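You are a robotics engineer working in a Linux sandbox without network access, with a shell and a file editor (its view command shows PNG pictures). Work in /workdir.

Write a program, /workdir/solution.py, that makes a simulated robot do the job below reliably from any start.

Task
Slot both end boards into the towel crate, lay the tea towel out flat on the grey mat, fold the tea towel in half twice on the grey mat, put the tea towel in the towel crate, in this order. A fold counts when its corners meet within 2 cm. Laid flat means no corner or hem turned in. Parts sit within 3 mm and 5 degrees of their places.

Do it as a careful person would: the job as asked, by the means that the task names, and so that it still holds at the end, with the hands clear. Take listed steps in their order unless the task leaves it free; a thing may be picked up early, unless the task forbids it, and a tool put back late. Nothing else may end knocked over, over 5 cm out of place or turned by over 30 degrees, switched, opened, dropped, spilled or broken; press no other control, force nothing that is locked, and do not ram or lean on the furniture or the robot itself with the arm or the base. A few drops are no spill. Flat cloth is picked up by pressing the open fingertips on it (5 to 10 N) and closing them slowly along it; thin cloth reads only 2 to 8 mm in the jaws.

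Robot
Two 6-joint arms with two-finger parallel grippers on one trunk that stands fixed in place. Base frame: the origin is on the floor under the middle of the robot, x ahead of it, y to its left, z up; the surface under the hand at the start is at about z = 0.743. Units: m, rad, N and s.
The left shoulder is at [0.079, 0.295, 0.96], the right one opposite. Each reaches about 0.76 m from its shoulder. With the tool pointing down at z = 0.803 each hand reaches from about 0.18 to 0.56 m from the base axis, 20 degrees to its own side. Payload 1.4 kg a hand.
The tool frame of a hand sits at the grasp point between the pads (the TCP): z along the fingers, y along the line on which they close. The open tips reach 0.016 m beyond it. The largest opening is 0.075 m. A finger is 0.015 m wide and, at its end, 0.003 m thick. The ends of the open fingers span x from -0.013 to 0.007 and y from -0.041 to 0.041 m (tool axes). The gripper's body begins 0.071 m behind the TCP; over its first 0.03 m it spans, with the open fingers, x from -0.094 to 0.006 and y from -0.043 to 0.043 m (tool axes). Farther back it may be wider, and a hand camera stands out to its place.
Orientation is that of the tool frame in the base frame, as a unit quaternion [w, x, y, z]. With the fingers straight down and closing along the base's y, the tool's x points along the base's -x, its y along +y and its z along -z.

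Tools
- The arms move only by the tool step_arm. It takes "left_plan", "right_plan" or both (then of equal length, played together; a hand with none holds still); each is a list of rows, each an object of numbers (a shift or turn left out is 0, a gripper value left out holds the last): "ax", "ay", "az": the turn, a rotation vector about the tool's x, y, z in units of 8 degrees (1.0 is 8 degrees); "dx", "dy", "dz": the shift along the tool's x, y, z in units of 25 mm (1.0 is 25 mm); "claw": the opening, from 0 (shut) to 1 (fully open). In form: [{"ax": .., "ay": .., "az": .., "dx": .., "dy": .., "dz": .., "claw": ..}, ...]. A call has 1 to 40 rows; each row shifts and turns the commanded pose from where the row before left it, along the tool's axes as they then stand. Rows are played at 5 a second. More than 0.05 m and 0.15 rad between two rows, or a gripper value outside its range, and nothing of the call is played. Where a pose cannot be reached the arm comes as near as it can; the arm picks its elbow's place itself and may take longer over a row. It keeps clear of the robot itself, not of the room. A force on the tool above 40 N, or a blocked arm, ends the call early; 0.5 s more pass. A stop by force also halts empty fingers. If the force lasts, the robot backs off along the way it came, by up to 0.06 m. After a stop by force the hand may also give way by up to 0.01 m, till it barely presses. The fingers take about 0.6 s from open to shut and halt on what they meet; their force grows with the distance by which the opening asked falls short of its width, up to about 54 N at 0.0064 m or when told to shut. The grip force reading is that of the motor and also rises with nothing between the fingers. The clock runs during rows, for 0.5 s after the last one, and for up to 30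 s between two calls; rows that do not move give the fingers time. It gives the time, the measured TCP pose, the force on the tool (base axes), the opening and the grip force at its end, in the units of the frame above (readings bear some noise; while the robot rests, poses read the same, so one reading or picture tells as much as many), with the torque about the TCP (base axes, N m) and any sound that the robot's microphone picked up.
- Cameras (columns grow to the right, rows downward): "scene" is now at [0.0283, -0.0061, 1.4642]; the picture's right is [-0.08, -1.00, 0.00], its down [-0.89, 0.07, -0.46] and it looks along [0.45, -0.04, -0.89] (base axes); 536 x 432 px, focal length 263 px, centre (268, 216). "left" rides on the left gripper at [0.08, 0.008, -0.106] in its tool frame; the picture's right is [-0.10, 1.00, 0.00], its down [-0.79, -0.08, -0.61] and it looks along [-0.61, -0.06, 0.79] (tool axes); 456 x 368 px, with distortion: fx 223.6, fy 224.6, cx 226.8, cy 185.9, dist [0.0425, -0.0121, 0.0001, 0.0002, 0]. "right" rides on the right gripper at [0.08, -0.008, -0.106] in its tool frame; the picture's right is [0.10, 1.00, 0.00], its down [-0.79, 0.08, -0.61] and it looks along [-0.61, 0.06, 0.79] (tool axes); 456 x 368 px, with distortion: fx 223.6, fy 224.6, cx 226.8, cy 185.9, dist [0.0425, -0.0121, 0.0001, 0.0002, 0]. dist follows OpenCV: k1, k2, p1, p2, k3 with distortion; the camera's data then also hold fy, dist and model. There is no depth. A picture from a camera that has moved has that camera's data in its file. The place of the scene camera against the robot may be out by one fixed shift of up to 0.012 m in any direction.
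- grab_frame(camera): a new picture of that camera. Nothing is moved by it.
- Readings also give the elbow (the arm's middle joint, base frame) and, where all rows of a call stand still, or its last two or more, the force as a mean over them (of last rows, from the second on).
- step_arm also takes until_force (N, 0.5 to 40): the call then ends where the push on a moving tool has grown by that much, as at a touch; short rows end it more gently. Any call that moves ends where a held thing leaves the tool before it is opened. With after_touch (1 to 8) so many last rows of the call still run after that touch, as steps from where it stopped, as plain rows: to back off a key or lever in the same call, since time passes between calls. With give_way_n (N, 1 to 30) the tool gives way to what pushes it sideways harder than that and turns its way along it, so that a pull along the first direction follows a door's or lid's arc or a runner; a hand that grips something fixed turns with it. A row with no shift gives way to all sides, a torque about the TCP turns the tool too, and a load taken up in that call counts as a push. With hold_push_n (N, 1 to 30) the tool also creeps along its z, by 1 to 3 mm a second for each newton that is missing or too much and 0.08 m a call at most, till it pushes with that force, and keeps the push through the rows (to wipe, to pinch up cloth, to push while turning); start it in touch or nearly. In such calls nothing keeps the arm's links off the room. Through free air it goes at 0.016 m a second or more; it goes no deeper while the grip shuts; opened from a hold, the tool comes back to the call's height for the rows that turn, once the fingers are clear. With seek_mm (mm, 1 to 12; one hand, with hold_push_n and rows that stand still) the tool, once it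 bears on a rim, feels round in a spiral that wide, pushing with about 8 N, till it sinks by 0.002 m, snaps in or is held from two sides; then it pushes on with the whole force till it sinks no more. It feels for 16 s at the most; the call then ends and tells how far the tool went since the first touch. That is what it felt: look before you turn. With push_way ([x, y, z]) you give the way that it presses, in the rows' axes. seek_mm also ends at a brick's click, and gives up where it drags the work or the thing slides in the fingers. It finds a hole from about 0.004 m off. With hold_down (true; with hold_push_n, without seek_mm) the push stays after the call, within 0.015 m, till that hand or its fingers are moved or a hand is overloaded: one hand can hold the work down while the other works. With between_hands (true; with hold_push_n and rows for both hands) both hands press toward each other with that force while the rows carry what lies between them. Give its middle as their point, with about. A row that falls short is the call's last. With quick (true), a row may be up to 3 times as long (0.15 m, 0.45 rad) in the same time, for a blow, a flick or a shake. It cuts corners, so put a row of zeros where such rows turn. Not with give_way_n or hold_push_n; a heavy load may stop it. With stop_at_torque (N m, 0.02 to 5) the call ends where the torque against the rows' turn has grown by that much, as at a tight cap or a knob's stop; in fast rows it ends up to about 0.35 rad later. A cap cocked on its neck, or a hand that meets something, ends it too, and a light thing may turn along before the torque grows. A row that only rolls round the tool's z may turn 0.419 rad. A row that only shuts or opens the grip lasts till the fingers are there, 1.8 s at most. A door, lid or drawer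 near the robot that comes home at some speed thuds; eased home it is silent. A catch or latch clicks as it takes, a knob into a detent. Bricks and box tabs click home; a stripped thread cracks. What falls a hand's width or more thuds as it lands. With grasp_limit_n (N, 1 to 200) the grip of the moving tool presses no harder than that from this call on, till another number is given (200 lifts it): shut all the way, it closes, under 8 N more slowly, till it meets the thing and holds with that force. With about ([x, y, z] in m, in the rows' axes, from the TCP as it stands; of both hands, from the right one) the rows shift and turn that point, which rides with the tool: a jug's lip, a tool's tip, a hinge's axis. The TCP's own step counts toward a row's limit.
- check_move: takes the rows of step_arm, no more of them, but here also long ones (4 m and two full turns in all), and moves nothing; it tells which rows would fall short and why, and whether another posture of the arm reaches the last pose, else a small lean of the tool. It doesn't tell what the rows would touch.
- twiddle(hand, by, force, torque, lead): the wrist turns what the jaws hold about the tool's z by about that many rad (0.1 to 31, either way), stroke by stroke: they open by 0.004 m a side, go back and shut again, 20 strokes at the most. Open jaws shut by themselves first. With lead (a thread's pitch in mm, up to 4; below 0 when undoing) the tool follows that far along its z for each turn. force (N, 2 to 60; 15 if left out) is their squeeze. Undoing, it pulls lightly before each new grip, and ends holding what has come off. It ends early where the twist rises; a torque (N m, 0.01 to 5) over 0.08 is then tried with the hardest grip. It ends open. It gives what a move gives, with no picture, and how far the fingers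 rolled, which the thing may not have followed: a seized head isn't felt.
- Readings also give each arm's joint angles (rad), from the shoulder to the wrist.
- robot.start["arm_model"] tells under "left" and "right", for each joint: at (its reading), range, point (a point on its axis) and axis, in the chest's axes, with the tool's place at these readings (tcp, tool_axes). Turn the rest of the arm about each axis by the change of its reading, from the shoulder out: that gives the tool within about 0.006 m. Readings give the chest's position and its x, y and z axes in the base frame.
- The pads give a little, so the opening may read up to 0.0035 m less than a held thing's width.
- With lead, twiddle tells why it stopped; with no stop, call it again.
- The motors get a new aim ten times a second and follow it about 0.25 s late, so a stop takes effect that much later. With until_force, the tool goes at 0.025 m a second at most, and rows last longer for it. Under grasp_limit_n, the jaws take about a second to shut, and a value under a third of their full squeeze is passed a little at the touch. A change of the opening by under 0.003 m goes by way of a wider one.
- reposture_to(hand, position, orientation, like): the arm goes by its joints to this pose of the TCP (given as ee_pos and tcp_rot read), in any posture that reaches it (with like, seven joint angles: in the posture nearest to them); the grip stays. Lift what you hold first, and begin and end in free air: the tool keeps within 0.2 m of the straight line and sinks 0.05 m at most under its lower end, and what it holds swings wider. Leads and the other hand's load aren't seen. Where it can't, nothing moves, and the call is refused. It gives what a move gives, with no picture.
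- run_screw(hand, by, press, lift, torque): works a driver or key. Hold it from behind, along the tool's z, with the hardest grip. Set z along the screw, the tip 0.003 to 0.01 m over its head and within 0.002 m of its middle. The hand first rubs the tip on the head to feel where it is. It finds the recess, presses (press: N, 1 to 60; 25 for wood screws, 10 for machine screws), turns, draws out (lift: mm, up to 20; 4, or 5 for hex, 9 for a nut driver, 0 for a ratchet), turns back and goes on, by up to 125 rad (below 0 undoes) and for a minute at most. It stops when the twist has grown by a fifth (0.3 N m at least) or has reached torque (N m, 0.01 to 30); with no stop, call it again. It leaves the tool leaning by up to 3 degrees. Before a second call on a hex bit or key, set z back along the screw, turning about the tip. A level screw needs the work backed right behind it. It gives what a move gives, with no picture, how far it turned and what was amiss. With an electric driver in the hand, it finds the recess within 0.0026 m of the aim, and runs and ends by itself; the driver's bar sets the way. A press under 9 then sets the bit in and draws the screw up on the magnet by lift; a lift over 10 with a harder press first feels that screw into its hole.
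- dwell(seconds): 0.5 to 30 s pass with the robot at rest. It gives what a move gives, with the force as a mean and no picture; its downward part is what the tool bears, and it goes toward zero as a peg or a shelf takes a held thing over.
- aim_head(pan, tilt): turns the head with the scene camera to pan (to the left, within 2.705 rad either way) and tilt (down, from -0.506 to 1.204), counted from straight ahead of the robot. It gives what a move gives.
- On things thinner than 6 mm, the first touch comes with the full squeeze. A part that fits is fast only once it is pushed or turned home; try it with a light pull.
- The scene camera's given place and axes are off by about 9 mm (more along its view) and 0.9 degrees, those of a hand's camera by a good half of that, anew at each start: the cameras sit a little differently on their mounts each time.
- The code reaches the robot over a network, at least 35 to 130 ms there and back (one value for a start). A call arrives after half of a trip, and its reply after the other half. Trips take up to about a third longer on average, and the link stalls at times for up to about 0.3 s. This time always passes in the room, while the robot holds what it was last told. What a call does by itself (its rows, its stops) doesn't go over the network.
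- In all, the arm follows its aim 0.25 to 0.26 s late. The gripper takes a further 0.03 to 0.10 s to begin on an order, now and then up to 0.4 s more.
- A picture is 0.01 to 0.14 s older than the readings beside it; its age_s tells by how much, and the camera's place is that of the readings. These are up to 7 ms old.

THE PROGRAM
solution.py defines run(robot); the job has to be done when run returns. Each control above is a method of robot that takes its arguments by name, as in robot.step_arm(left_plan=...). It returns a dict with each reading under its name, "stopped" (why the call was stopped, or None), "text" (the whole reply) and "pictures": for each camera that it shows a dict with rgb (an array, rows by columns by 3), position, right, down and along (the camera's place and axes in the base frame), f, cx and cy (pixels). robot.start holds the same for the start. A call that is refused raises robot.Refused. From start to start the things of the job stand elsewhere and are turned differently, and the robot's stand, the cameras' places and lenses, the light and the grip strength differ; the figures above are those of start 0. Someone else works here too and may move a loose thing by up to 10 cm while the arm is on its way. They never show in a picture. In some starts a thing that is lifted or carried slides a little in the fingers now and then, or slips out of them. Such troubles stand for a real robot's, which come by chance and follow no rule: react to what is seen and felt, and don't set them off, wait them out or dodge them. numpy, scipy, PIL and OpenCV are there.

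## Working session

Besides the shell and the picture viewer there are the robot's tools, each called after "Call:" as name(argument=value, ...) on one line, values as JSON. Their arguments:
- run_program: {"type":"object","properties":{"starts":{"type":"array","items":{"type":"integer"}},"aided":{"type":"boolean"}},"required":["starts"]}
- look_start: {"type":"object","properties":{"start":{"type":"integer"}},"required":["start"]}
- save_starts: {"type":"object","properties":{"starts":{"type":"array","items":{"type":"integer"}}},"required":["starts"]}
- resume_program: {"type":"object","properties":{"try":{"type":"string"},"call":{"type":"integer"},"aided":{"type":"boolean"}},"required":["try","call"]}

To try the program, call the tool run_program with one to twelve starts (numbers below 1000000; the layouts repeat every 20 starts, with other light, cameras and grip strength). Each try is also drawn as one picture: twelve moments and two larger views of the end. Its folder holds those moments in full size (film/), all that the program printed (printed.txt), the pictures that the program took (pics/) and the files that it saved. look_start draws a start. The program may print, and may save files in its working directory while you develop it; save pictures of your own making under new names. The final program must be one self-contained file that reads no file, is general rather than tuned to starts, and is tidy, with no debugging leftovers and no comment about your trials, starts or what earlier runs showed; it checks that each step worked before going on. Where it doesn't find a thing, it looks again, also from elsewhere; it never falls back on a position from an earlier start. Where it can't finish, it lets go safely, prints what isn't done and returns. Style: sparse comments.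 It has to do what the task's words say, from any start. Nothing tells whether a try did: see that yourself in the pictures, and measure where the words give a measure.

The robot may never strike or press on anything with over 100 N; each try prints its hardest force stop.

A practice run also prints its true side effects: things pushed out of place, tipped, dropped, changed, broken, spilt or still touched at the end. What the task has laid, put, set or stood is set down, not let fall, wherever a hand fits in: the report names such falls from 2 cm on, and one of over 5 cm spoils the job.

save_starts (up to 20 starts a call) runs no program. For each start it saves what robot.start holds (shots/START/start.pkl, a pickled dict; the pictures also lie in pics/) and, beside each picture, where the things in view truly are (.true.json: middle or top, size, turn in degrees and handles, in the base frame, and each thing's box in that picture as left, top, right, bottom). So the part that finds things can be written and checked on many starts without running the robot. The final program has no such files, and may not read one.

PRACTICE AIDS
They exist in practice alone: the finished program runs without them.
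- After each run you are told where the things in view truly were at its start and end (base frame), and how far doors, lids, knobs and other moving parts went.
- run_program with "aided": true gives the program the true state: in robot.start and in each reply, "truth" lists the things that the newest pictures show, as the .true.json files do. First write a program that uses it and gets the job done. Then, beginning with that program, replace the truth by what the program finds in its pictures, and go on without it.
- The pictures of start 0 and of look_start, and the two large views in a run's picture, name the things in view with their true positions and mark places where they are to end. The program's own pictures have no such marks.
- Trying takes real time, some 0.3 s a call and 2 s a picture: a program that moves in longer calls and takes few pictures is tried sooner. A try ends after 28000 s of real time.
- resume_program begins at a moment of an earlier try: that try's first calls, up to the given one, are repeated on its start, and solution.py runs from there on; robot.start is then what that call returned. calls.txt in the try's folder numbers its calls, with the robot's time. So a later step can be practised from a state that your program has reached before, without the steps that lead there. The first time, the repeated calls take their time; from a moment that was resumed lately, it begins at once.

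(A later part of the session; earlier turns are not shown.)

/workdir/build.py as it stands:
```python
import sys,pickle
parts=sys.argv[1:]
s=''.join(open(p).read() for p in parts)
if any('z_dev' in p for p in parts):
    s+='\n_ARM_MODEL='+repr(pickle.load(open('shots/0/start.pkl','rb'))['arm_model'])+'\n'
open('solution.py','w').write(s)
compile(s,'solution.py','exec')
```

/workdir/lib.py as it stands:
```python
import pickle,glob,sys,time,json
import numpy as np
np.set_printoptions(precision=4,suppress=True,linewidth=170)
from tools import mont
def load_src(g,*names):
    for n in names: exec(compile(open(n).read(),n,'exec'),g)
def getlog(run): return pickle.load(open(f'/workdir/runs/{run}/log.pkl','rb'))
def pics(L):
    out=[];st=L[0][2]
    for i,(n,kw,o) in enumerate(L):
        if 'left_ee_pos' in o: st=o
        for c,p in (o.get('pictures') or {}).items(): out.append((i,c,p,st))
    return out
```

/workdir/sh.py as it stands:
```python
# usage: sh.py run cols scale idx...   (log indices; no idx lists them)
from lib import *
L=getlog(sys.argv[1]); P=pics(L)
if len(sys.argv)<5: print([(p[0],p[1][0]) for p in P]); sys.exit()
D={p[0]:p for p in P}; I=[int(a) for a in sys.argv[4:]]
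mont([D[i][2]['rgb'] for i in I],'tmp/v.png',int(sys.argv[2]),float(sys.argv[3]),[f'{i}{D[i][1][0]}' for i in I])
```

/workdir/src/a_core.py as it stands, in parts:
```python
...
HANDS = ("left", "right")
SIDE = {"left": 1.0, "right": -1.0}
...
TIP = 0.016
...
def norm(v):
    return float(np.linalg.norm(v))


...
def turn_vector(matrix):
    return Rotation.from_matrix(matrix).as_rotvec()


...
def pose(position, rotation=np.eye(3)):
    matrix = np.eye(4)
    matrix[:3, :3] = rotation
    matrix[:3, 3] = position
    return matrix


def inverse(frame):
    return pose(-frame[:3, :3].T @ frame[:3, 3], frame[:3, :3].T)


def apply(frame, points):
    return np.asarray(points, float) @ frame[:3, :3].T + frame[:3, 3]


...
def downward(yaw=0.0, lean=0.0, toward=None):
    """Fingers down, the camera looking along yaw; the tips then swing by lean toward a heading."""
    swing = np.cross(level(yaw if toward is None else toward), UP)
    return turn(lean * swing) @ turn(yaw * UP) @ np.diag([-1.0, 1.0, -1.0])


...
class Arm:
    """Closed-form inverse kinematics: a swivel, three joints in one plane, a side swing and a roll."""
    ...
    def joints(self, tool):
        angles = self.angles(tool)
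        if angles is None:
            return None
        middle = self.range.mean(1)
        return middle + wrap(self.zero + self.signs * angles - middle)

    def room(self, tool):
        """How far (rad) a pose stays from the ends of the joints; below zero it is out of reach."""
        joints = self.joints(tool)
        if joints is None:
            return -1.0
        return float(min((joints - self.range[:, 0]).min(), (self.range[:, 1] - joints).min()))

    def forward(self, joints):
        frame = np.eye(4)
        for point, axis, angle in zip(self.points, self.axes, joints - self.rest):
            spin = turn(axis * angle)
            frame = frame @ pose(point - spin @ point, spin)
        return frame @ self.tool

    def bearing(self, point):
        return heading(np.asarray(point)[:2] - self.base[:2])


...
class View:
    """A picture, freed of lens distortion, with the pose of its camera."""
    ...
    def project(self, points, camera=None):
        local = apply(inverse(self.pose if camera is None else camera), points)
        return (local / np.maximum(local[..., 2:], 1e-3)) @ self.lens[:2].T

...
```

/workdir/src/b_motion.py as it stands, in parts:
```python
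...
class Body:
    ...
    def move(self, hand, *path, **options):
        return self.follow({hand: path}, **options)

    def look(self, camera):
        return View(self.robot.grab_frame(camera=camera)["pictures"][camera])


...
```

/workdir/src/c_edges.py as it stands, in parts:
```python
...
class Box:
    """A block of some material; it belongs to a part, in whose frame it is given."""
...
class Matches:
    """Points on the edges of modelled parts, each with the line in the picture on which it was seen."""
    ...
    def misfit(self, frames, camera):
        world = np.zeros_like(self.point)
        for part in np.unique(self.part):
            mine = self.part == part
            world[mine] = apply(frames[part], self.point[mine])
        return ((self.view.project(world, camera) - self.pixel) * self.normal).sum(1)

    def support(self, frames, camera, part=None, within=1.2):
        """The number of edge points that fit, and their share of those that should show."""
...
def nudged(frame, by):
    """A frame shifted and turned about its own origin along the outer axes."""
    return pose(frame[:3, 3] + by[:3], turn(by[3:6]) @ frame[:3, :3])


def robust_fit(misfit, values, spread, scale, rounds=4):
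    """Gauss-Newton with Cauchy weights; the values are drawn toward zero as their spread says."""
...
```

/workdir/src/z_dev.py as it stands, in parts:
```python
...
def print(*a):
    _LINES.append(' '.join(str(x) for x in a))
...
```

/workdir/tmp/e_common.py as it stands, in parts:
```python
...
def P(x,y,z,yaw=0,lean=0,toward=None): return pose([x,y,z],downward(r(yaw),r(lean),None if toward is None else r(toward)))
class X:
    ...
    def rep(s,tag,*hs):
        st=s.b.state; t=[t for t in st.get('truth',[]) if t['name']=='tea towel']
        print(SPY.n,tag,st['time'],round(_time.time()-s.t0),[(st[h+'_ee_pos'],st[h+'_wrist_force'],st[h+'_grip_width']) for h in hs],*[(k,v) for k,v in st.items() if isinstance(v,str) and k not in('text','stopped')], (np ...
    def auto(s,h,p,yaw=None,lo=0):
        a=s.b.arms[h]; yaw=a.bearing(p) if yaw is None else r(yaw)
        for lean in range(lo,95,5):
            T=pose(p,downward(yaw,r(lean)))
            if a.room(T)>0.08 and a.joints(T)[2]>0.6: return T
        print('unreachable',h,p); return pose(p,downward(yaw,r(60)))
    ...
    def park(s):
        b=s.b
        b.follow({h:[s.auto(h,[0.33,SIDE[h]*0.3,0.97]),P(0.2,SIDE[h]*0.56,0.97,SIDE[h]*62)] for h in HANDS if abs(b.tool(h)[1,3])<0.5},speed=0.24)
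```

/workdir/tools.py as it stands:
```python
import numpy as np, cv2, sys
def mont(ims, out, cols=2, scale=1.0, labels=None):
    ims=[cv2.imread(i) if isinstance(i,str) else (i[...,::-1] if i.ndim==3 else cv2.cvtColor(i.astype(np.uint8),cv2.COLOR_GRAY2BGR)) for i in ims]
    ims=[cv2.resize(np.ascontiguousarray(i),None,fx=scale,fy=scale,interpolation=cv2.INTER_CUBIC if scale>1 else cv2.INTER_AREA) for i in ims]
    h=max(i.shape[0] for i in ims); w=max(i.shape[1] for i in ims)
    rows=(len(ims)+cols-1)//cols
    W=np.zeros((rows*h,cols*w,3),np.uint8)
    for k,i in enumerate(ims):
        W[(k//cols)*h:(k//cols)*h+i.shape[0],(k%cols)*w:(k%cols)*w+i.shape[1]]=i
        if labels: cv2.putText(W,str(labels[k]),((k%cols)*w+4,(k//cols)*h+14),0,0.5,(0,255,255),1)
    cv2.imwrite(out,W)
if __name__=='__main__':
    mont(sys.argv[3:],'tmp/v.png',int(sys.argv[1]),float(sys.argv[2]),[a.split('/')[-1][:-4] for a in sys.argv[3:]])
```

```bash
cd /workdir; cut -c1-330 runs/006_start4/out.txt; ./py sh.py 006_start4; ./py sh.py 006_start4 4 0.9 1 4 9 13 15 16 19 22 24 29 33 42
```

```text
8 T pinch 128.0 22 [([0.299, 0.0978, 0.7641], [0.2, -0.7, 0.3], 0.0041), ([0.3059, -0.2321, 0.7617], [-1.6, -1.3, 3.0], 0.0059)] ('stopped in row 15 (left hand)', 'the held thing left the tool; the commanded pose is now the measured one') ([[536, 125, 744], [285, 121, 746], [298, -256, 744], [434, -294, 744]], 0.74)
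11 T lifted 130.2 30 [([0.2994, 0.0981, 0.819], [-0.3, 0.0, -0.9], 0.0041), ([0.3069, -0.2326, 0.8196], [-2.7, -1.1, 0.2], 0.0041)] ([[535, 125, 744], [287, 121, 799], [294, -258, 744], [421, -290, 744]], 0.74)
12 T hang 133.8 38 [([0.6172, 0.086, 1.1399], [-7.2, 3.0, -4.4], 0.0041), ([0.6169, -0.2258, 1.1422], [-10.4, -1.3, -7.4], 0.0041)] ([[759, 103, 900], [628, 90, 1103], [524, 90, 744], [465, -78, 744]], 0.27)
14 T laid 139.0 50 [([0.2718, 0.0774, 0.7676], [3.1, -1.8, 0.1], 0.0046), ([0.2629, -0.2237, 0.7678], [3.4, 1.9, -1.8], 0.0041)] ([[500, 173, 753], [265, 103, 748], [524, 89, 744], [466, -77, 744]], 0.34)
18 T free 142.0 55 [] ([[502, 170, 748], [267, 118, 754], [524, 89, 744], [466, -77, 744]], 0.34)
28 T pinch 161.7 84 [([0.4893, 0.1415, 0.7621], [-4.2, 0.6, 9.1], 0.0023), ([0.4722, -0.0446, 0.7599], [-1.4, -1.4, 8.6], 0.0028)] ([[489, 159, 744], [270, 117, 753], [524, 89, 744], [462, -73, 744]], 0.32)
31 T lifted 162.8 88 [([0.4878, 0.1424, 0.7654], [0.4, 0.2, -0.1], 0.0021), ([0.4731, -0.0428, 0.7786], [-8.8, -4.8, -0.2], 0.0026)] ('left hand out of reach, approached as far as the arm can', 'row 2 (row 2: the arm would meet the other arm; short by 0.01 m and 0.0 rad)') ([[489, 159, 744], [269, 117, 753], [524, 89, 744], [464
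32 T hang 166.6 98 [([0.6167, 0.0844, 1.1429], [-10.0, 4.1, -6.8], 0.002), ([0.6219, -0.2229, 1.127], [-9.5, -0.6, -7.1], 0.0022)] ([[627, 84, 1112], [716, 122, 864], [597, -241, 869], [644, -219, 1085]], 0.2)
34 T laid 171.9 108 [([0.2658, 0.0812, 0.7672], [1.7, -1.3, 1.2], 0.002), ([0.2697, -0.2222, 0.77], [5.0, 0.3, -1.1], 0.0022)] ([[259, 81, 744], [555, 113, 762], [477, -279, 744], [265, -234, 744]], 0.72)
38 T free 174.8 113 [] ([[263, 89, 744], [555, 113, 762], [475, -278, 744], [267, -245, 755]], 0.73)
[(1, 's'), (4, 'l'), (5, 'r'), (9, 'l'), (10, 'r'), (13, 's'), (15, 'l'), (16, 'r'), (19, 'l'), (20, 'r'), (22, 's'), (24, 'l'), (25, 'r'), (29, 'l'), (30, 'r'), (33, 's'), (35, 'l'), (36, 'r'), (39, 'l'), (40, 'r'), (42, 's')]
```

View /workdir/tmp/v.png

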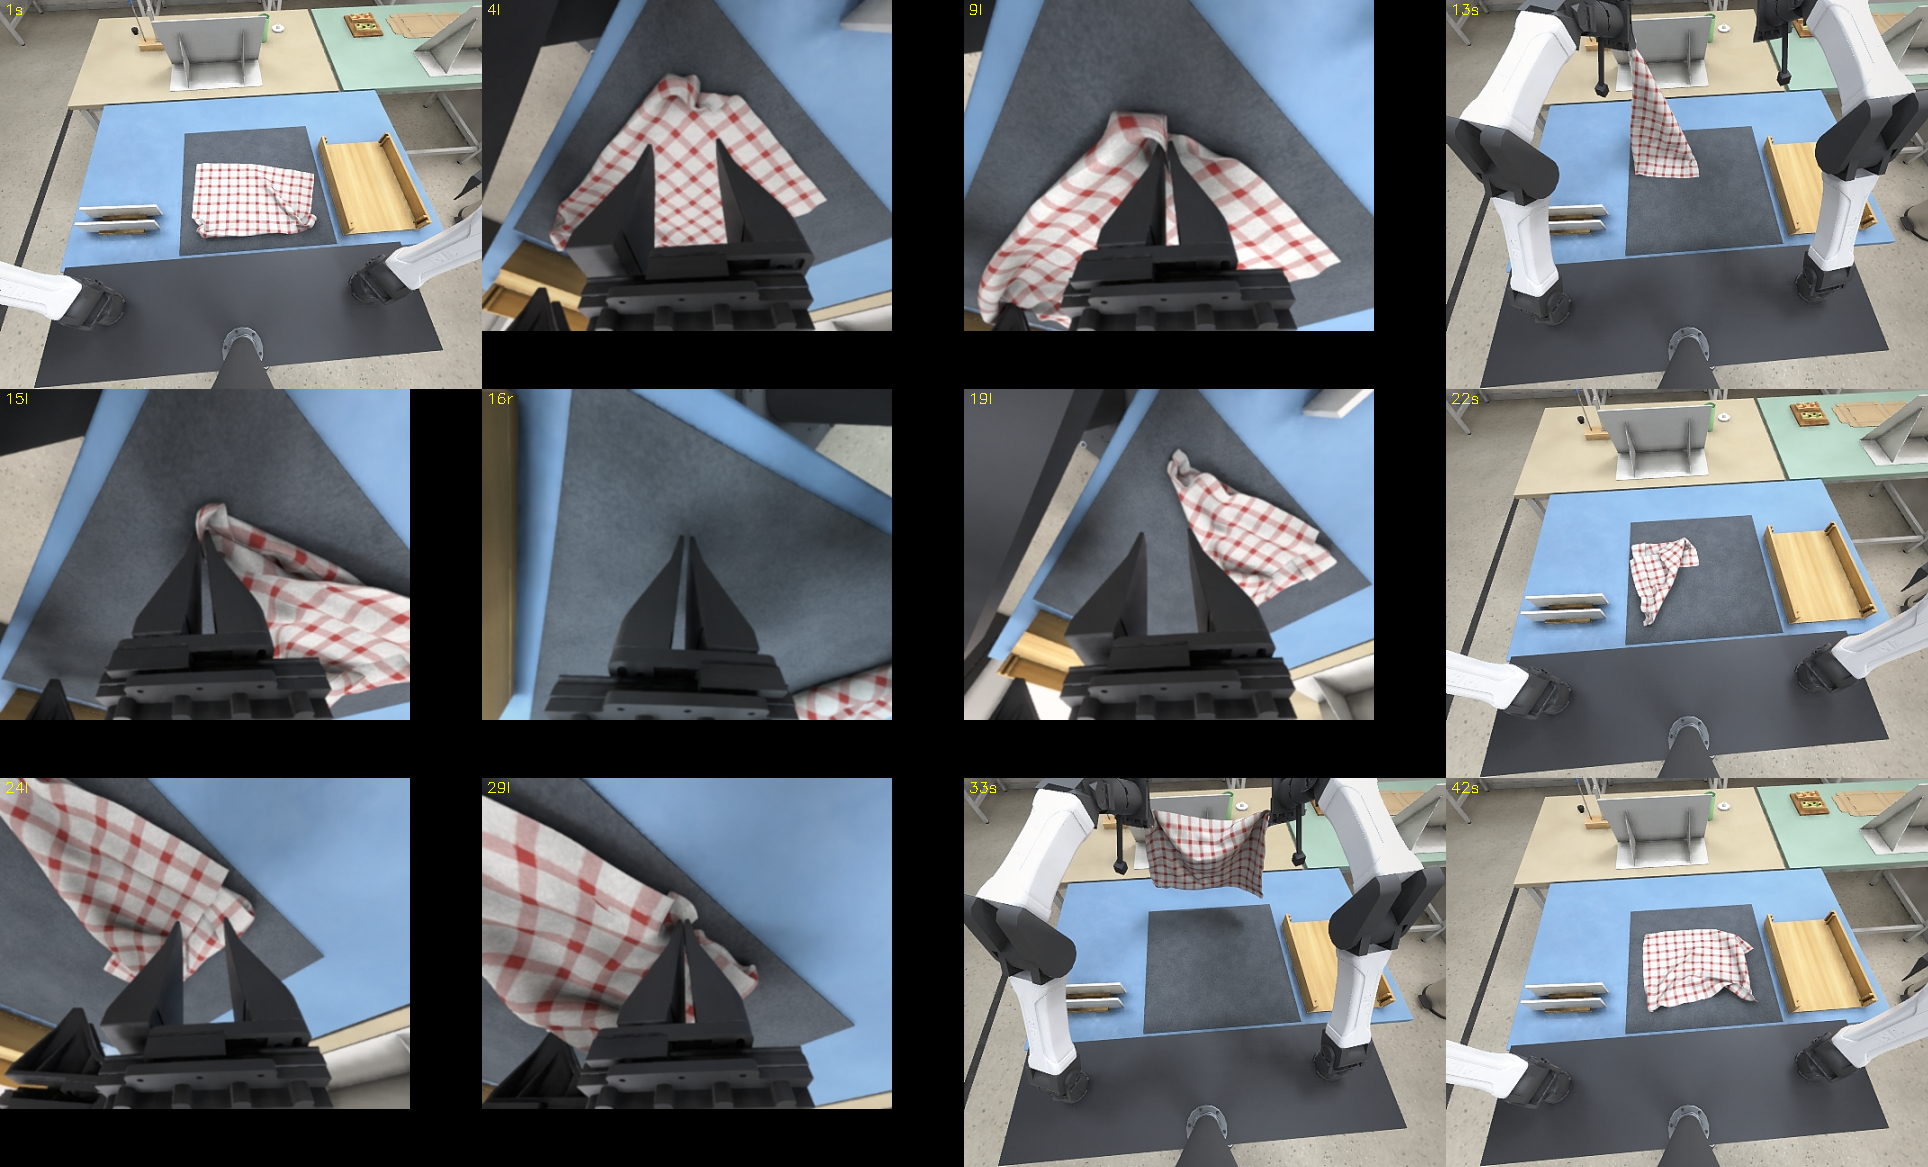

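```bash
cd /workdir; cat > tmp/e5.py <<'EOF'

def run(robot):
    x=X(robot); b=x.b
    rng=np.random.default_rng(1)
    x.park(); b.look('scene'); b.look('left'); b.look('right')
    for h in HANDS:
        s=SIDE[h]; a=b.arms[h]
        b.move(h,x.auto(h,[0.33,s*0.3,0.97]))
        T0=P(0.42,s*0.12-0.05,0.95,-s*35,15); q0=a.joints(T0)
        for j in range(6):
            for d in (-1,1):
                b.move(h,a.forward(q0+0.1*d*np.eye(6)[j]),T0); b.look(h)
        n=0
        while n<24:
            p=np.array([rng.uniform(.28,.6),s*rng.uniform(-.15,.45),rng.uniform(.87,1.0)])
            T=pose(p,downward(a.bearing(p)+rng.uniform(-1.5,1.5),rng.uniform(0,.6),a.bearing(p)+rng.uniform(-1.5,1.5)))
            if a.room(T)<0.15 or a.joints(T)[2]<0.7: continue
            c=apply(T,[.08,0,-.108]); d=T[:3,:3]@[-.35,0,.93]; g=c+d*(.74-c[2])/d[2]
            if not(.25<g[0]<.7 and -.5<g[1]<.2): continue
            n+=1; b.move(h,T); x.rep('p'); b.look(h)
        b.move(h,x.auto(h,[0.33,s*0.3,0.97]),P(0.2,s*0.56,0.97,s*62))
EOF
python3 build.py src/a_core.py src/b_motion.py tmp/e_common.py tmp/e5.py src/z_dev.py
```

```text
(no output)
```

Call:
run_program(starts=[0,6,13,16,19,9], aided=true)

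```text
start 0: the program ran to its end; ended at 157 s after 152 calls; force stops 0; side effects: none; picture: runs/007_start0/film.png
truly, at the start (base frame, m): end board middle [0.254, 0.306, 0.778], turned -67.0 degrees; end board middle [0.3, 0.326, 0.778], turned -67.0 degrees; tea towel middle [0.498, 0.309, 0.759], its own corners [[0.451, 0.386, 0.741], [0.403, 0.274, 0.741], [0.595, 0.3, 0.741], [0.554, 0.376, 0.741]], 24% lying open; grey mat top [0.445, -0.07, 0.743], turned -90.0 degrees; towel crate top [0.405, -0.465, 0.748], turned -90.0 degrees; board rest middle [0.277, 0.316, 0.75], turned -67.0 degrees
truly, at the end (base frame, m): end board middle [0.254, 0.306, 0.778], turned -67.0 degrees; end board middle [0.3, 0.326, 0.778], turned -67.0 degrees; tea towel middle [0.498, 0.309, 0.759], its own corners [[0.451, 0.386, 0.741], [0.403, 0.274, 0.741], [0.595, 0.3, 0.741], [0.554, 0.376, 0.741]], 24% lying open; grey mat top [0.445, -0.07, 0.743], turned -90.0 degrees; towel crate top [0.405, -0.465, 0.748], turned -90.0 degrees; towel crate middle [0.405, -0.465, 0.77], turned -90.0 degrees; board rest middle [0.277, 0.316, 0.75], turned -67.0 degrees
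wall 115 cpu 2

start 6: the program ran to its end; ended at 164 s after 152 calls; force stops 0; side effects: none; picture: runs/007_start6/film.png
truly, at the start (base frame, m): end board middle [0.275, 0.32, 0.778], turned -83.0 degrees; end board middle [0.324, 0.327, 0.778], turned -83.0 degrees; tea towel middle [0.498, 0.309, 0.759], its own corners [[0.451, 0.386, 0.741], [0.403, 0.274, 0.741], [0.595, 0.3, 0.741], [0.554, 0.376, 0.741]], 24% lying open; grey mat top [0.445, -0.07, 0.743], turned -90.0 degrees; towel crate top [0.405, -0.465, 0.748], turned -90.0 degrees; board rest middle [0.3, 0.324, 0.75], turned -83.0 degrees
truly, at the end (base frame, m): end board middle [0.275, 0.32, 0.778], turned -83.0 degrees; end board middle [0.324, 0.327, 0.778], turned -83.0 degrees; tea towel middle [0.498, 0.309, 0.759], its own corners [[0.451, 0.386, 0.741], [0.403, 0.274, 0.741], [0.595, 0.3, 0.741], [0.554, 0.376, 0.741]], 24% lying open; grey mat top [0.445, -0.07, 0.743], turned -90.0 degrees; towel crate top [0.405, -0.465, 0.748], turned -90.0 degrees; towel crate middle [0.405, -0.465, 0.77], turned -90.0 degrees; board rest middle [0.3, 0.324, 0.75], turned -83.0 degrees
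wall 116 cpu 2

start 13: the program ran to its end; ended at 159 s after 152 calls; force stops 0; side effects: none; picture: runs/007_start13/film.png
truly, at the start (base frame, m): end board middle [0.277, 0.35, 0.778], turned -110.0 degrees; end board middle [0.324, 0.333, 0.778], turned -110.0 degrees; tea towel middle [0.498, 0.309, 0.759], its own corners [[0.451, 0.386, 0.741], [0.403, 0.274, 0.741], [0.595, 0.3, 0.741], [0.554, 0.376, 0.741]], 24% lying open; grey mat top [0.445, -0.07, 0.743], turned -90.0 degrees; towel crate top [0.405, -0.465, 0.748], turned -90.0 degrees; board rest middle [0.301, 0.342, 0.75], turned -110.0 degrees; towel crate middle [0.405, -0.465, 0.77], turned -90.0 degrees
truly, at the end (base frame, m): end board middle [0.277, 0.35, 0.778], turned -110.0 degrees; end board middle [0.324, 0.333, 0.778], turned -110.0 degrees; tea towel middle [0.498, 0.309, 0.759], its own corners [[0.451, 0.386, 0.741], [0.403, 0.274, 0.741], [0.595, 0.3, 0.741], [0.554, 0.376, 0.741]], 24% lying open; grey mat top [0.445, -0.07, 0.743], turned -90.0 degrees; towel crate top [0.405, -0.465, 0.748], turned -90.0 degrees; towel crate middle [0.405, -0.465, 0.77], turned -90.0 degrees; board rest middle [0.301, 0.342, 0.75], turned -110.0 degrees
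wall 117 cpu 2

start 16: the program ran to its end; ended at 165 s after 152 calls; force stops 0; side effects: none; picture: runs/007_start16/film.png
truly, at the start (base frame, m): end board middle [0.285, 0.325, 0.778], turned -110.0 degrees; end board middle [0.332, 0.309, 0.778], turned -110.0 degrees; tea towel middle [0.498, 0.309, 0.759], its own corners [[0.451, 0.386, 0.741], [0.403, 0.274, 0.741], [0.595, 0.3, 0.741], [0.554, 0.376, 0.741]], 24% lying open; grey mat top [0.445, -0.07, 0.743], turned -90.0 degrees; towel crate top [0.405, -0.465, 0.748], turned -90.0 degrees; board rest middle [0.309, 0.317, 0.75], turned -110.0 degrees
truly, at the end (base frame, m): end board middle [0.285, 0.325, 0.778], turned -110.0 degrees; end board middle [0.332, 0.309, 0.778], turned -110.0 degrees; tea towel middle [0.498, 0.309, 0.759], its own corners [[0.451, 0.386, 0.741], [0.403, 0.274, 0.741], [0.595, 0.3, 0.741], [0.554, 0.376, 0.741]], 24% lying open; grey mat top [0.445, -0.07, 0.743], turned -90.0 degrees; towel crate top [0.405, -0.465, 0.748], turned -90.0 degrees; towel crate middle [0.405, -0.465, 0.77], turned -90.0 degrees; board rest middle [0.309, 0.317, 0.75], turned -110.0 degrees
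wall 118 cpu 2

start 19: the program ran to its end; ended at 164 s after 152 calls; force stops 0; side effects: none; picture: runs/007_start19/film.png
truly, at the start (base frame, m): end board middle [0.251, 0.337, 0.778], turned -95.0 degrees; end board middle [0.301, 0.332, 0.778], turned -95.0 degrees; tea towel middle [0.498, 0.309, 0.759], its own corners [[0.451, 0.386, 0.741], [0.403, 0.274, 0.741], [0.595, 0.3, 0.741], [0.554, 0.376, 0.741]], 24% lying open; grey mat top [0.445, -0.07, 0.743], turned -90.0 degrees; towel crate top [0.405, -0.465, 0.748], turned -90.0 degrees; board rest middle [0.276, 0.335, 0.75], turned -95.0 degrees; towel crate middle [0.405, -0.465, 0.77], turned -90.0 degrees
truly, at the end (base frame, m): end board middle [0.251, 0.337, 0.778], turned -95.0 degrees; end board middle [0.301, 0.332, 0.778], turned -95.0 degrees; tea towel middle [0.498, 0.309, 0.759], its own corners [[0.451, 0.386, 0.741], [0.403, 0.274, 0.741], [0.595, 0.3, 0.741], [0.554, 0.376, 0.741]], 24% lying open; grey mat top [0.445, -0.07, 0.743], turned -90.0 degrees; towel crate top [0.405, -0.465, 0.748], turned -90.0 degrees; board rest middle [0.276, 0.335, 0.75], turned -95.0 degrees; towel crate middle [0.405, -0.465, 0.77], turned -90.0 degrees
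wall 121 cpu 2

start 9: the program ran to its end; ended at 158 s after 152 calls; force stops 0; side effects: none; picture: runs/007_start9/film.png
truly, at the start (base frame, m): end board middle [0.255, 0.318, 0.778], turned -82.0 degrees; end board middle [0.305, 0.325, 0.778], turned -82.0 degrees; tea towel middle [0.498, 0.309, 0.759], its own corners [[0.451, 0.386, 0.741], [0.403, 0.274, 0.741], [0.595, 0.3, 0.741], [0.554, 0.376, 0.741]], 24% lying open; grey mat top [0.445, -0.07, 0.743], turned -90.0 degrees; towel crate top [0.405, -0.465, 0.748], turned -90.0 degrees; board rest middle [0.28, 0.322, 0.75], turned -82.0 degrees
truly, at the end (base frame, m): end board middle [0.255, 0.318, 0.778], turned -82.0 degrees; end board middle [0.305, 0.325, 0.778], turned -82.0 degrees; tea towel middle [0.498, 0.309, 0.759], its own corners [[0.451, 0.386, 0.741], [0.403, 0.274, 0.741], [0.595, 0.3, 0.741], [0.554, 0.376, 0.741]], 24% lying open; grey mat top [0.445, -0.07, 0.743], turned -90.0 degrees; towel crate top [0.405, -0.465, 0.748], turned -90.0 degrees; towel crate middle [0.405, -0.465, 0.77], turned -90.0 degrees; board rest middle [0.28, 0.322, 0.75], turned -82.0 degrees
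wall 118 cpu 2
```

```bash
cd /workdir; ls -l --time-style=full-iso runs/007*/log.pkl | cut -c30-
```

```text
6571 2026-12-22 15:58:33.072268881 +0000 runs/007_start0/log.pkl
7501 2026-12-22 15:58:34.632268811 +0000 runs/007_start13/log.pkl
8269 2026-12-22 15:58:36.048268747 +0000 runs/007_start16/log.pkl
7866 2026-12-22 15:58:38.136268653 +0000 runs/007_start19/log.pkl
6753 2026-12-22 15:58:35.768268760 +0000 runs/007_start6/log.pkl
7808 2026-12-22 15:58:35.044268792 +0000 runs/007_start9/log.pkl
```

```bash
cd /workdir; cat > src/d_world.py <<'EOF'


# ---------------------------------------------------------------- the things of the job

TABLE_Z, MAT_Z = 0.74, 0.743
MAT = 0.49
TABLE = np.array([0.7, 1.2])
CRATE = np.array([0.358, 0.252, 0.06])
PLANK = 0.008
SLOT_X = 0.165
BOARD = np.array([0.234, 0.008, 0.066])
TOWEL = np.array([0.45, 0.30])


def furniture():
    boxes = [Box("table", "table", (0, 0, -0.001), (*TABLE, 0.002)),
             Box("mat", "mat", (0, 0, 0.0015), (MAT, MAT, 0.003)),
             Box("crate", "wood", (0, 0, PLANK / 2), (*CRATE[:2], PLANK))]
    for side in (-1, 1):
        boxes.append(Box("crate", "wood", (0, side * (CRATE[1] - PLANK) / 2, CRATE[2] / 2), (CRATE[0], PLANK, CRATE[2])))
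        for x in (-SLOT_X - 0.0088, -SLOT_X + 0.0088, SLOT_X - 0.0088, SLOT_X + 0.0088):
            centre = (x, side * (CRATE[1] / 2 - 1.5 * PLANK), (CRATE[2] + PLANK) / 2)
            boxes.append(Box("crate", "wood", centre, (0.0075, PLANK, CRATE[2] - PLANK), fine=True))
    return boxes


def finger_ends(width):
    return np.array([[0.0, side * (width / 2 + 0.001), TIP] for side in (-1, 1)])


def gripper_mask(view, mount, width):
    """Where the hand's own fingers and body show in its camera."""
    mask = np.zeros(view.rgb.shape[:2], np.uint8)
    shapes = [[(x, y, z) for x, z in ((-0.008, -0.053), (-0.07, -0.053), (-0.02, -0.14)) for y in (-0.07, 0.07)]]
    for side in (-1, 1):
        outline = [(0.004, 0, TIP), (0.004, 0.004, TIP), (-0.015, 0, TIP), (-0.006, 0.019, -0.02), (-0.008, 0.032, -0.054),
                   (-0.008, 0, -0.054), (-0.08, 0, -0.054)]
        shapes.append([(x, side * (width / 2 + y), z) for x, y, z in outline])
    for shape in shapes:
        cv2.fillConvexPoly(mask, cv2.convexHull(np.int32(view.project(np.array(shape), mount).round())), 1)
    return cv2.dilate(mask, np.ones((3, 3)))


def find_fingertips(views, mount, width):
    """Pixels of both fingertips: the fingers are what stays dark in all pictures of a hand's camera."""
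    brightest = np.max([view.smooth.max(2) for view in views], axis=0)
    tips = []
    for column, row in np.int32(views[0].project(finger_ends(width), mount)):
        window = brightest[row - 40:row + 60, column - 45:column + 45]
        finger, ground = np.percentile(window[-20:], 12), np.median(window[:60])
        fine = cv2.resize(window, None, fx=4, fy=4, interpolation=cv2.INTER_LINEAR)
        labels, count = ndimage.label(fine < (finger + ground) / 2)
        if count == 0 or ground < finger + 40:
            return None
        rows, columns = np.nonzero(labels == np.bincount(labels[-80:].ravel(), minlength=2)[1:].argmax() + 1)
        end = rows < rows.min() + 12
        tips.append((np.array([columns[end].mean(), rows.min()]) + 0.5) / 4 - 0.5 + (column - 45, row - 40))
    return np.array(tips)
EOF
cat > tmp/fit4.py <<'EOF'
from lib import *
load_src(globals(),'src/a_core.py','src/c_edges.py','src/d_world.py')
def tool(st,h):
    w,x,y,z=st[h+'_tcp_rot']; return pose(st[h+'_ee_pos'],Rotation.from_quat([x,y,z,w]).as_matrix())
F={'crate':pose([.405,-.465,.74]),'mat':pose([.445,-.07,.74]),'table':pose([.53,-.07,.74])}
if __name__=='__main__':
  B=furniture(); ims=[]; DATA={}
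  for run in ['007_start%d'%s for s in (0,6,13,16,19,9)]+['003_start11']:
    L=getlog(run); P=pics(L)
    for h in HANDS:
        PP=[p for p in P if p[1]==h]; vs=[View(p[2]) for p in PP]
        Ms=[inverse(tool(p[3],h))@v.told for p,v in zip(PP,vs)]
        M0=pose(np.mean([m[:3,3] for m in Ms],0),Rotation.from_matrix([m[:3,:3] for m in Ms]).mean().as_matrix())
        w=PP[0][3][h+'_grip_width']
        tips=find_fingertips(vs,M0,w)
        x=robust_fit(lambda x:(vs[0].project(finger_ends(w),nudged(M0,x))-tips).ravel()*100,np.zeros(6),[.005]*3+[.003]*3,1e9*0+1,1) if 0 else optimize.least_squares(lambda x:np.r_[(vs[0].project(finger_ends(w),nudged(M0,x))-tips).ravel()/.3,x/([.005]*3+[.008]*3)],np.zeros(6)).x
        mount=nudged(M0,x)
        print(run,h,(M0[:3,3]*1000).round(2),np.degrees(turn_vector(M0[:3,:3])).round(2),tips.ravel().round(1),(x[:3]*1000).round(1),np.degrees(x[3:]).round(2))
        gm=gripper_mask(vs[0],mount,w)
        im=vs[1].rgb.copy(); im[cv2.morphologyEx(gm,cv2.MORPH_GRADIENT,np.ones((2,2)))>0]=(0,255,0); ims.append(im)
        for v,p in zip(vs,PP):
            v.hidden=gm; x=np.zeros(6)
            for reach in (25,12,6,3,2):
                M=Matches(v,B,F,reach,None,nudged(v.told,x))
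                x=robust_fit(lambda x:M.misfit(F,nudged(v.told,x)),x,[.015]*3+[.05]*3,reach/5)
            v.pose=nudged(v.told,x); n,sh=M.support(F,v.pose)
            T=v.pose@inverse(mount); e=M.misfit(F,v.pose); ok=np.abs(e)<1
            J=np.array([(M.misfit(F,nudged(T,1e-4*s)@mount)-e)[ok]/1e-4 for s in np.eye(6)]).T
            DATA.setdefault((run,h),[]).append(dict(i=p[0],q=np.array(p[3][h+'_joint angles'])[[0,1,3,4,5,6]],told=v.told@inverse(M0),true=T,H=J.T@J,n=n,sh=sh))
  pickle.dump(DATA,open('tmp/data.pkl','wb'))
  mont(ims[:6],'tmp/v.png',3,.9)
EOF
./py tmp/fit4.py
```

```text
007_start0 left [  79.69    7.72 -106.81] [-28.36 -31.32  91.7 ] [167.2 161.6 295.4 150.6] [-11.5  -3.3   6.5] [ 0.01 -0.13  0.1 ]
007_start0 right [  79.63   -7.8  -107.57] [-30.56 -27.62  81.07] [160.8 158.6 288.9 170.6] [-8.1  0.9 10.4] [ 0.26 -0.03 -0.4 ]
007_start6 left [  79.54    7.53 -106.99] [-28.45 -31.39  91.75] [162.  168.6 284.2 159.1] [-4.7  2.3  4. ] [ 0.09 -0.04 -0.27]
007_start6 right [  79.51   -8.17 -108.04] [-30.56 -27.75  81.08] [168.4 146.4 298.5 158.1] [-14.8  -2.7   8.5] [ 0.16 -0.17 -0.08]
007_start13 left [  79.39    8.06 -106.83] [-28.47 -31.37  91.79] [159.4 167.1 289.2 155.9] [-10.1   0.4  10. ] [-0.09 -0.06  0.05]
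007_start13 right [  79.22   -7.55 -107.68] [-30.58 -27.7   81.12] [167.1 148.1 287.2 158.9] [-8.2 -0.5 -1. ] [ 0.1  -0.16 -0.14]
007_start16 left [  79.66    7.95 -106.96] [-28.5  -31.34  91.82] [155.5 160.4 273.7 151.4] [-6.9  6.8 -2.6] [ 0.12 -0.15 -0.53]
007_start16 right [  79.63   -7.54 -108.05] [-30.62 -27.75  81.12] [154.6 147.4 289.4 158.1] [-16.    3.   12.3] [-0.18 -0.15  0.24]
007_start19 left [  79.82    7.6  -107.12] [-28.46 -31.41  91.73] [168.  169.1 286.4 159.6] [-2.1  0.   0.4] [ 0.06 -0.03 -0.1 ]
007_start19 right [  79.69   -7.98 -108.33] [-30.55 -27.75  81.06] [157.6 153.6 285.6 164.1] [-10.1   3.3   8.9] [-0.13 -0.08  0.12]
007_start9 left [  79.67    7.8  -106.79] [-28.51 -31.33  91.74] [151.4 158.9 286.9 147.1] [-17.    2.6  11.8] [-0.1  -0.17 -0.04]
007_start9 right [  79.65   -7.74 -107.62] [-30.6  -27.75  81.06] [159.8 149.9 283.4 159.4] [-9.3  3.   2.4] [-0.28 -0.14  0.37]
003_start11 left [  79.52    7.51 -106.8 ] [-28.43 -31.45  91.82] [171.9 168.1 285.6 157.4] [ 0.4 -0.5 -5.2] [-0.22 -0.05  0.4 ]
003_start11 right [  79.26   -8.1  -107.87] [-30.53 -27.75  81.15] [175.6 149.4 300.8 160.4] [-11.1  -5.9   4.7] [ 0.2  -0.15 -0.01]
```

View /workdir/tmp/v.png

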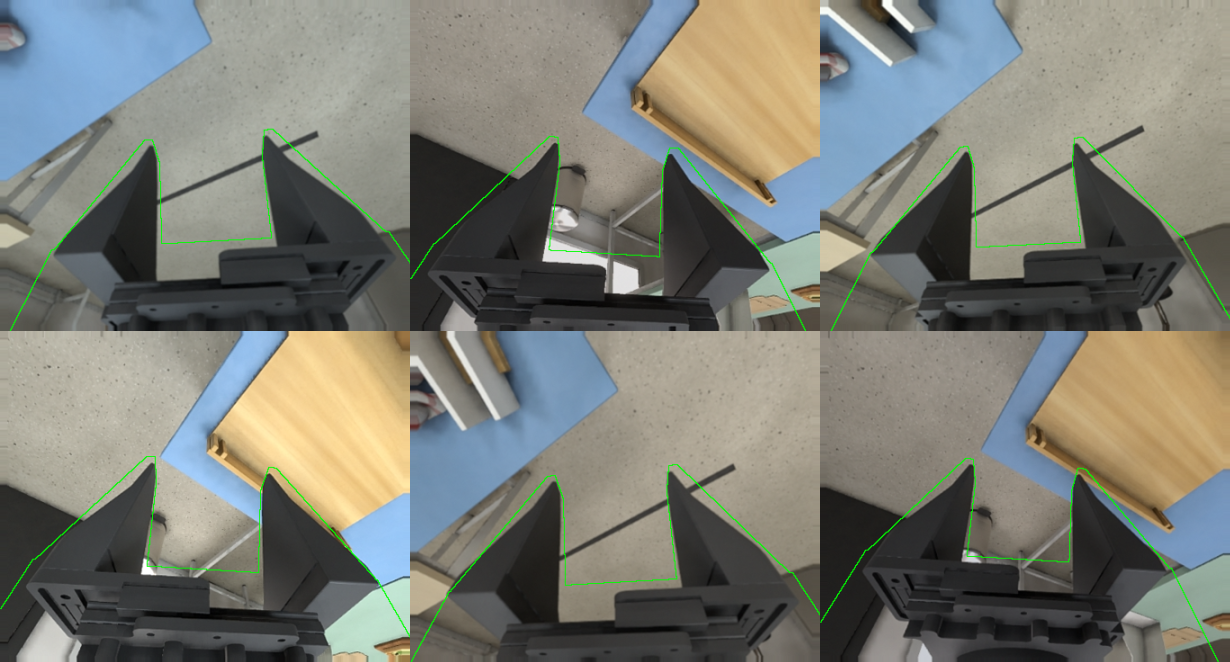

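```bash
cd /workdir; cat > tmp/fit5.py <<'EOF'
from fit4 import *
for run in ('004_start0','004_start11'):
    D={p[0]:p for p in pics(getlog(run))}; o=[]
    for i in (4,7):
        v=View(D[i][2]); w=D[i][3]['right_grip_width']; t=find_fingertips([v],inverse(tool(D[i][3],'right'))@v.told,w); o.append((w,norm(t[0]-t[1])))
    k=(o[0][1]-o[1][1])/(o[0][0]-o[1][0]); print(o,'extra/2',(o[0][1]/k-o[0][0])/2)
DATA=pickle.load(open('tmp/data.pkl','rb'))
d=pickle.load(open('shots/0/start.pkl','rb'))
def diff(a,b): return np.r_[b[:3,3]-a[:3,3],turn_vector(b[:3,:3]@a[:3,:3].T)]
def jac(A,q):
    T=A.forward(q); return np.array([diff(T,A.forward(q+1e-4*e))/1e-4 for e in np.eye(6)]).T
if __name__=='__main__':
  for key in (('007_start0','right'),('007_start13','left')):
    D=DATA[key]; A=Arm(d['arm_model'][key[1]],pose([0,0,.96])); print(key)
    for x in D[2:26]:
        e=diff(x['told'],x['true']); sd=np.sqrt(np.diag(np.linalg.inv(x['H']+np.eye(6))))
        print(x['i'],x['q'].round(2),(e[:3]*1000).round(1),np.degrees(e[3:]).round(2),np.degrees(np.linalg.solve(jac(A,x['q']),e)).round(2),x['n'],(sd[:3].max()*1000).round(1))
EOF
./py tmp/fit5.py
```

```text
[(0.0748, 128.42803562553175), (0.041, 72.62671993460354)] extra/2 0.0014957460088049629
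[(0.075, 125.72783160518057), (0.0411, 71.10215229196925)] extra/2 0.0015125445120533834
('007_start0', 'right')
81 [ 0.34  0.37  1.49  1.03  1.51 -0.25] [-7.6 -1.3  4.1] [-1.   -4.31  0.3 ] [ 1.26 -5.39  6.76 -5.12  2.55  0.33] 247 0.8
83 [ 0.35  0.37  1.5   1.03  1.5  -0.25] [-7.9  0.3  3.7] [-1.09 -4.28  0.49] [ 1.55 -5.25  6.63 -5.06  2.66  0.42] 232 0.8
85 [ 0.35  0.34  1.52  1.02  1.5  -0.26] [-7.6 -1.2  4.4] [-0.97 -4.38  0.35] [ 1.31 -5.4   6.59 -4.99  2.58  0.31] 241 0.8
87 [ 0.34  0.37  1.51  1.03  1.5  -0.26] [-7.4 -0.4  3.6] [-1.09 -4.27  0.51] [ 1.42 -5.2   6.57 -5.05  2.59  0.29] 234 0.8
89 [ 0.35  0.36  1.51  1.02  1.5  -0.25] [-7.2 -1.6  3.7] [-1.04 -4.23  0.29] [ 1.23 -5.19  6.53 -4.98  2.57  0.3 ] 233 0.8
91 [ 0.35  0.35  1.53  1.02  1.5  -0.26] [-7.4 -1.3  3.5] [-1.02 -4.24  0.31] [ 1.29 -5.2   6.53 -5.    2.57  0.36] 236 0.8
93 [ 0.34  0.35  1.5   1.02  1.5  -0.26] [-7.8  0.2  3.8] [-1.12 -4.33  0.48] [ 1.55 -5.27  6.61 -5.08  2.7   0.38] 234 0.8
95 [ 0.35  0.35  1.51  1.02  1.5  -0.26] [-7.5 -0.9  4. ] [-1.04 -4.28  0.36] [ 1.35 -5.25  6.54 -4.98  2.6   0.34] 232 0.8
97 [ 0.34  0.35  1.51  1.02  1.5  -0.26] [-7.8  0.1  4. ] [-0.88 -4.24  0.58] [ 1.43 -5.26  6.53 -4.99  2.4   0.25] 233 0.8
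99 [ 0.35  0.35  1.52  1.02  1.51 -0.26] [-7.  -2.   4.3] [-1.17 -4.33  0.23] [ 1.23 -5.23  6.44 -4.9   2.74  0.33] 244 0.8
101 [ 0.35  0.36  1.51  1.02  1.5  -0.26] [-7.6 -1.   3.6] [-1.09 -4.25  0.46] [ 1.36 -5.21  6.57 -5.    2.63  0.25] 233 0.8
103 [ 0.35  0.36  1.51  1.02  1.5  -0.25] [-7.8 -0.1  3.7] [-1.12 -4.33  0.48] [ 1.52 -5.28  6.65 -5.09  2.7   0.38] 235 0.8
105 [ 0.13  0.31  1.61  0.96  2.03 -0.04] [-10.7   4.5   6.2] [-1.81 -3.79  0.9 ] [ 1.86 -5.56  6.8  -4.62  2.44  0.38] 295 0.7
107 [ 0.87  0.35  1.82  0.88  1.9  -0.02] [-9.   3.8  3.7] [ 0.57 -4.33  0.81] [ 2.91 -3.46  4.24 -3.41  3.12  1.91] 187 1.0
109 [ 0.48  0.6   1.4   0.88  2.01 -1.08] [-7.3  2.5 14.6] [-0.46 -3.32  0.79] [ 1.31 -4.27  4.68 -3.14  2.02 -0.  ] 181 14.9
111 [-0.2   0.12  2.06  0.79  1.67 -0.63] [-8.3 -4.7  7.5] [-2.43 -3.25  0.81] [-0.21 -5.35  4.65 -3.09  1.55 -1.3 ] 388 0.2
113 [-0.3   0.33  1.92  0.49  1.68  0.95] [-6.   5.9  6. ] [-3.19 -2.5  -0.02] [ 1.65 -4.4   5.41 -4.28  2.77  0.61] 256 0.4
115 [-0.52  0.09  2.08  0.59  1.12 -0.69] [-12.6  -7.2   2.4] [-3.02 -2.51  0.02] [-1.61 -4.46  4.81 -3.06  0.67 -2.24] 375 0.6
117 [-0.13  0.67  0.98  1.3   1.25  0.54] [-9.7  2.1  2.5] [-3.05 -3.45  0.25] [ 0.99 -7.61 11.37 -7.67  2.65  0.26] 378 0.7
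119 [ 0.93  0.7   1.14  1.21  1.36 -0.15] [-4.1 -0.1  2.7] [ 0.45 -4.07  0.85] [ 1.57 -3.93  5.37 -4.34  3.04  0.48] 120 4.2
121 [ 0.76  0.13  1.87  1.08  2.09 -0.93] [-6.   4.3 11.1] [ 0.5  -3.69  1.21] [ 2.34 -3.25  1.93 -1.14  2.23  1.15] 382 0.6
123 [0.18 0.81 0.84 1.53 1.75 0.51] [-8.5  6.9  2. ] [-1.9  -4.07  1.3 ] [ 2.12 -8.24 13.51 -8.76  2.58  0.93] 324 0.7
125 [ 0.97  0.48  1.57  1.05  1.78 -0.57] [-3.8  1.8  4.9] [ 1.09 -3.66  0.88] [ 1.66 -3.11  3.74 -3.44  2.44  0.71] 153 1.3
127 [0.56 0.36 1.5  0.88 1.49 0.47] [-14.4   5.3   3.8] [-0.99 -4.62 -0.09] [ 3.17 -5.35  6.8  -4.96  4.32  1.71] 194 2.1
('007_start13', 'left')
7 [ 0.57  0.54  1.25  1.1   1.56 -0.04] [-5.8 11.7 -1.5] [ 2.27  1.91 -1.59] [-0.55  0.23 -0.24  2.88  0.29 -2.3 ] 266 1.2
9 [ 0.56  0.54  1.25  1.09  1.56 -0.04] [-6.4 10.1 -1.4] [ 2.33  1.94 -1.8 ] [-0.31  0.4  -0.5   3.02  0.37 -2.27] 260 1.2
11 [ 0.57  0.53  1.24  1.09  1.56 -0.04] [-6.1 11.  -1.9] [ 2.33  1.97 -1.65] [-0.45  0.33 -0.34  2.95  0.3  -2.27] 268 1.2
13 [ 0.57  0.55  1.24  1.1   1.56 -0.04] [-6.  10.5 -2.1] [ 2.28  2.12 -1.73] [-0.44  0.56 -0.58  3.07  0.23 -2.29] 259 1.2
15 [ 0.56  0.53  1.25  1.09  1.56 -0.04] [-6.4 10.9 -1.5] [ 2.37  1.86 -1.7 ] [-0.38  0.21 -0.21  2.87  0.42 -2.27] 269 1.2
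17 [ 0.57  0.54  1.23  1.11  1.56 -0.04] [-5.5 11.9 -2.2] [ 2.47  1.99 -1.5 ] [-0.55  0.44 -0.44  3.03  0.42 -2.24] 272 1.2
19 [ 0.57  0.54  1.25  1.09  1.56 -0.04] [-6.7  9.8 -2. ] [ 2.39  1.98 -1.81] [-0.25  0.42 -0.42  2.98  0.39 -2.24] 262 1.2
21 [ 0.57  0.55  1.24  1.1   1.56 -0.04] [-6.5 10.3 -1.3] [ 2.32  1.92 -1.7 ] [-0.32  0.31 -0.4   2.97  0.38 -2.2 ] 264 1.2
23 [ 0.57  0.54  1.25  1.09  1.55 -0.04] [-6.5  9.7 -1.9] [ 2.28  2.05 -1.79] [-0.3   0.48 -0.56  3.07  0.24 -2.23] 267 1.2
25 [ 0.57  0.54  1.25  1.1   1.57 -0.04] [-6.2 10.5 -1.6] [ 2.4   1.91 -1.69] [-0.34  0.38 -0.43  2.97  0.45 -2.21] 262 1.2
27 [ 0.56  0.54  1.25  1.1   1.56 -0.04] [-6.4 10.  -1.7] [ 2.42  1.84 -1.91] [-0.26  0.35 -0.38  2.9   0.46 -2.37] 262 1.2
29 [ 0.57  0.54  1.24  1.1   1.56 -0.04] [-5.9 11.1 -1.6] [ 2.38  1.91 -1.59] [-0.43  0.35 -0.4   2.97  0.42 -2.21] 263 1.2
31 [ 0.52  0.64  1.21  0.84  1.67 -1.32] [ 1.7  8.5 -1.8] [ 3.06  2.05 -1.36] [-0.66  2.1  -3.82  4.76  0.6  -2.55] 187 0.6
33 [ 0.88  0.02  2.12  0.95  1.94 -0.97] [3.6 8.2 7.8] [ 4.15  1.02 -1.19] [-0.64  1.35 -2.3   4.03  1.76 -2.07] 111 13.0
35 [0.85 0.45 1.35 0.82 1.47 0.99] [-5.8  7.2 -9.8] [ 3.12  0.52 -1.26] [ 0.36  0.54  0.02  2.29  1.   -1.62] 332 1.4
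37 [ 0.98  0.57  1.38  1.02  1.62 -0.48] [ 5.2 15.5 -1.4] [ 3.54  1.11 -1.47] [-1.3   1.02 -1.2   3.58  0.55 -2.91] 181 2.0
39 [0.66 0.4  1.64 1.06 1.8  1.01] [-9.9  3.8  0.1] [ 1.97  2.   -1.99] [ 0.72  0.32 -0.32  2.49  0.28 -1.32] 160 2.6
41 [ 0.24  0.25  2.04  0.42  1.17 -0.09] [-8.9  5.8 -4.9] [ 1.68  1.62 -1.5 ] [-0.13  0.19  0.05  2.6   0.45 -2.18] 269 2.3
43 [ 0.99  0.3   1.66  0.74  1.75 -0.27] [ 2.2 15.6 -5.2] [ 3.75  0.92 -1.19] [-1.11  0.4   0.05  2.69  0.21 -2.68] 315 1.0
45 [-0.04  0.73  0.95  1.11  1.24 -0.64] [-7.7  3.5 -4.6] [ 0.92  2.16 -1.44] [-0.17  0.83 -0.95  2.88  0.39 -1.96] 236 1.5
47 [0.34 0.28 1.9  0.92 1.41 0.5 ] [-9.3  3.2  2.5] [ 1.48  1.58 -1.62] [ 0.59 -0.2  -0.28  2.64  0.82 -1.08] 90 5.1
49 [1.06 0.75 1.14 1.22 1.84 0.2 ] [ 1.6 14.2  0.3] [ 3.09  1.24 -1.42] [-0.78  0.17  0.15  2.36  0.35 -2.3 ] 206 0.7
51 [0.65 0.42 1.71 0.91 1.47 0.22] [-3.6 10.3  2.1] [ 2.41  1.78 -1.84] [-0.41  0.76 -1.48  3.83  0.6  -2.33] 198 0.6
53 [0.41 0.41 1.57 1.17 1.37 0.95] [-6.5  0.8  2.7] [ 1.07  1.62 -1.91] [ 0.56  0.8  -1.63  3.    0.35 -1.37] 116 1.2
```

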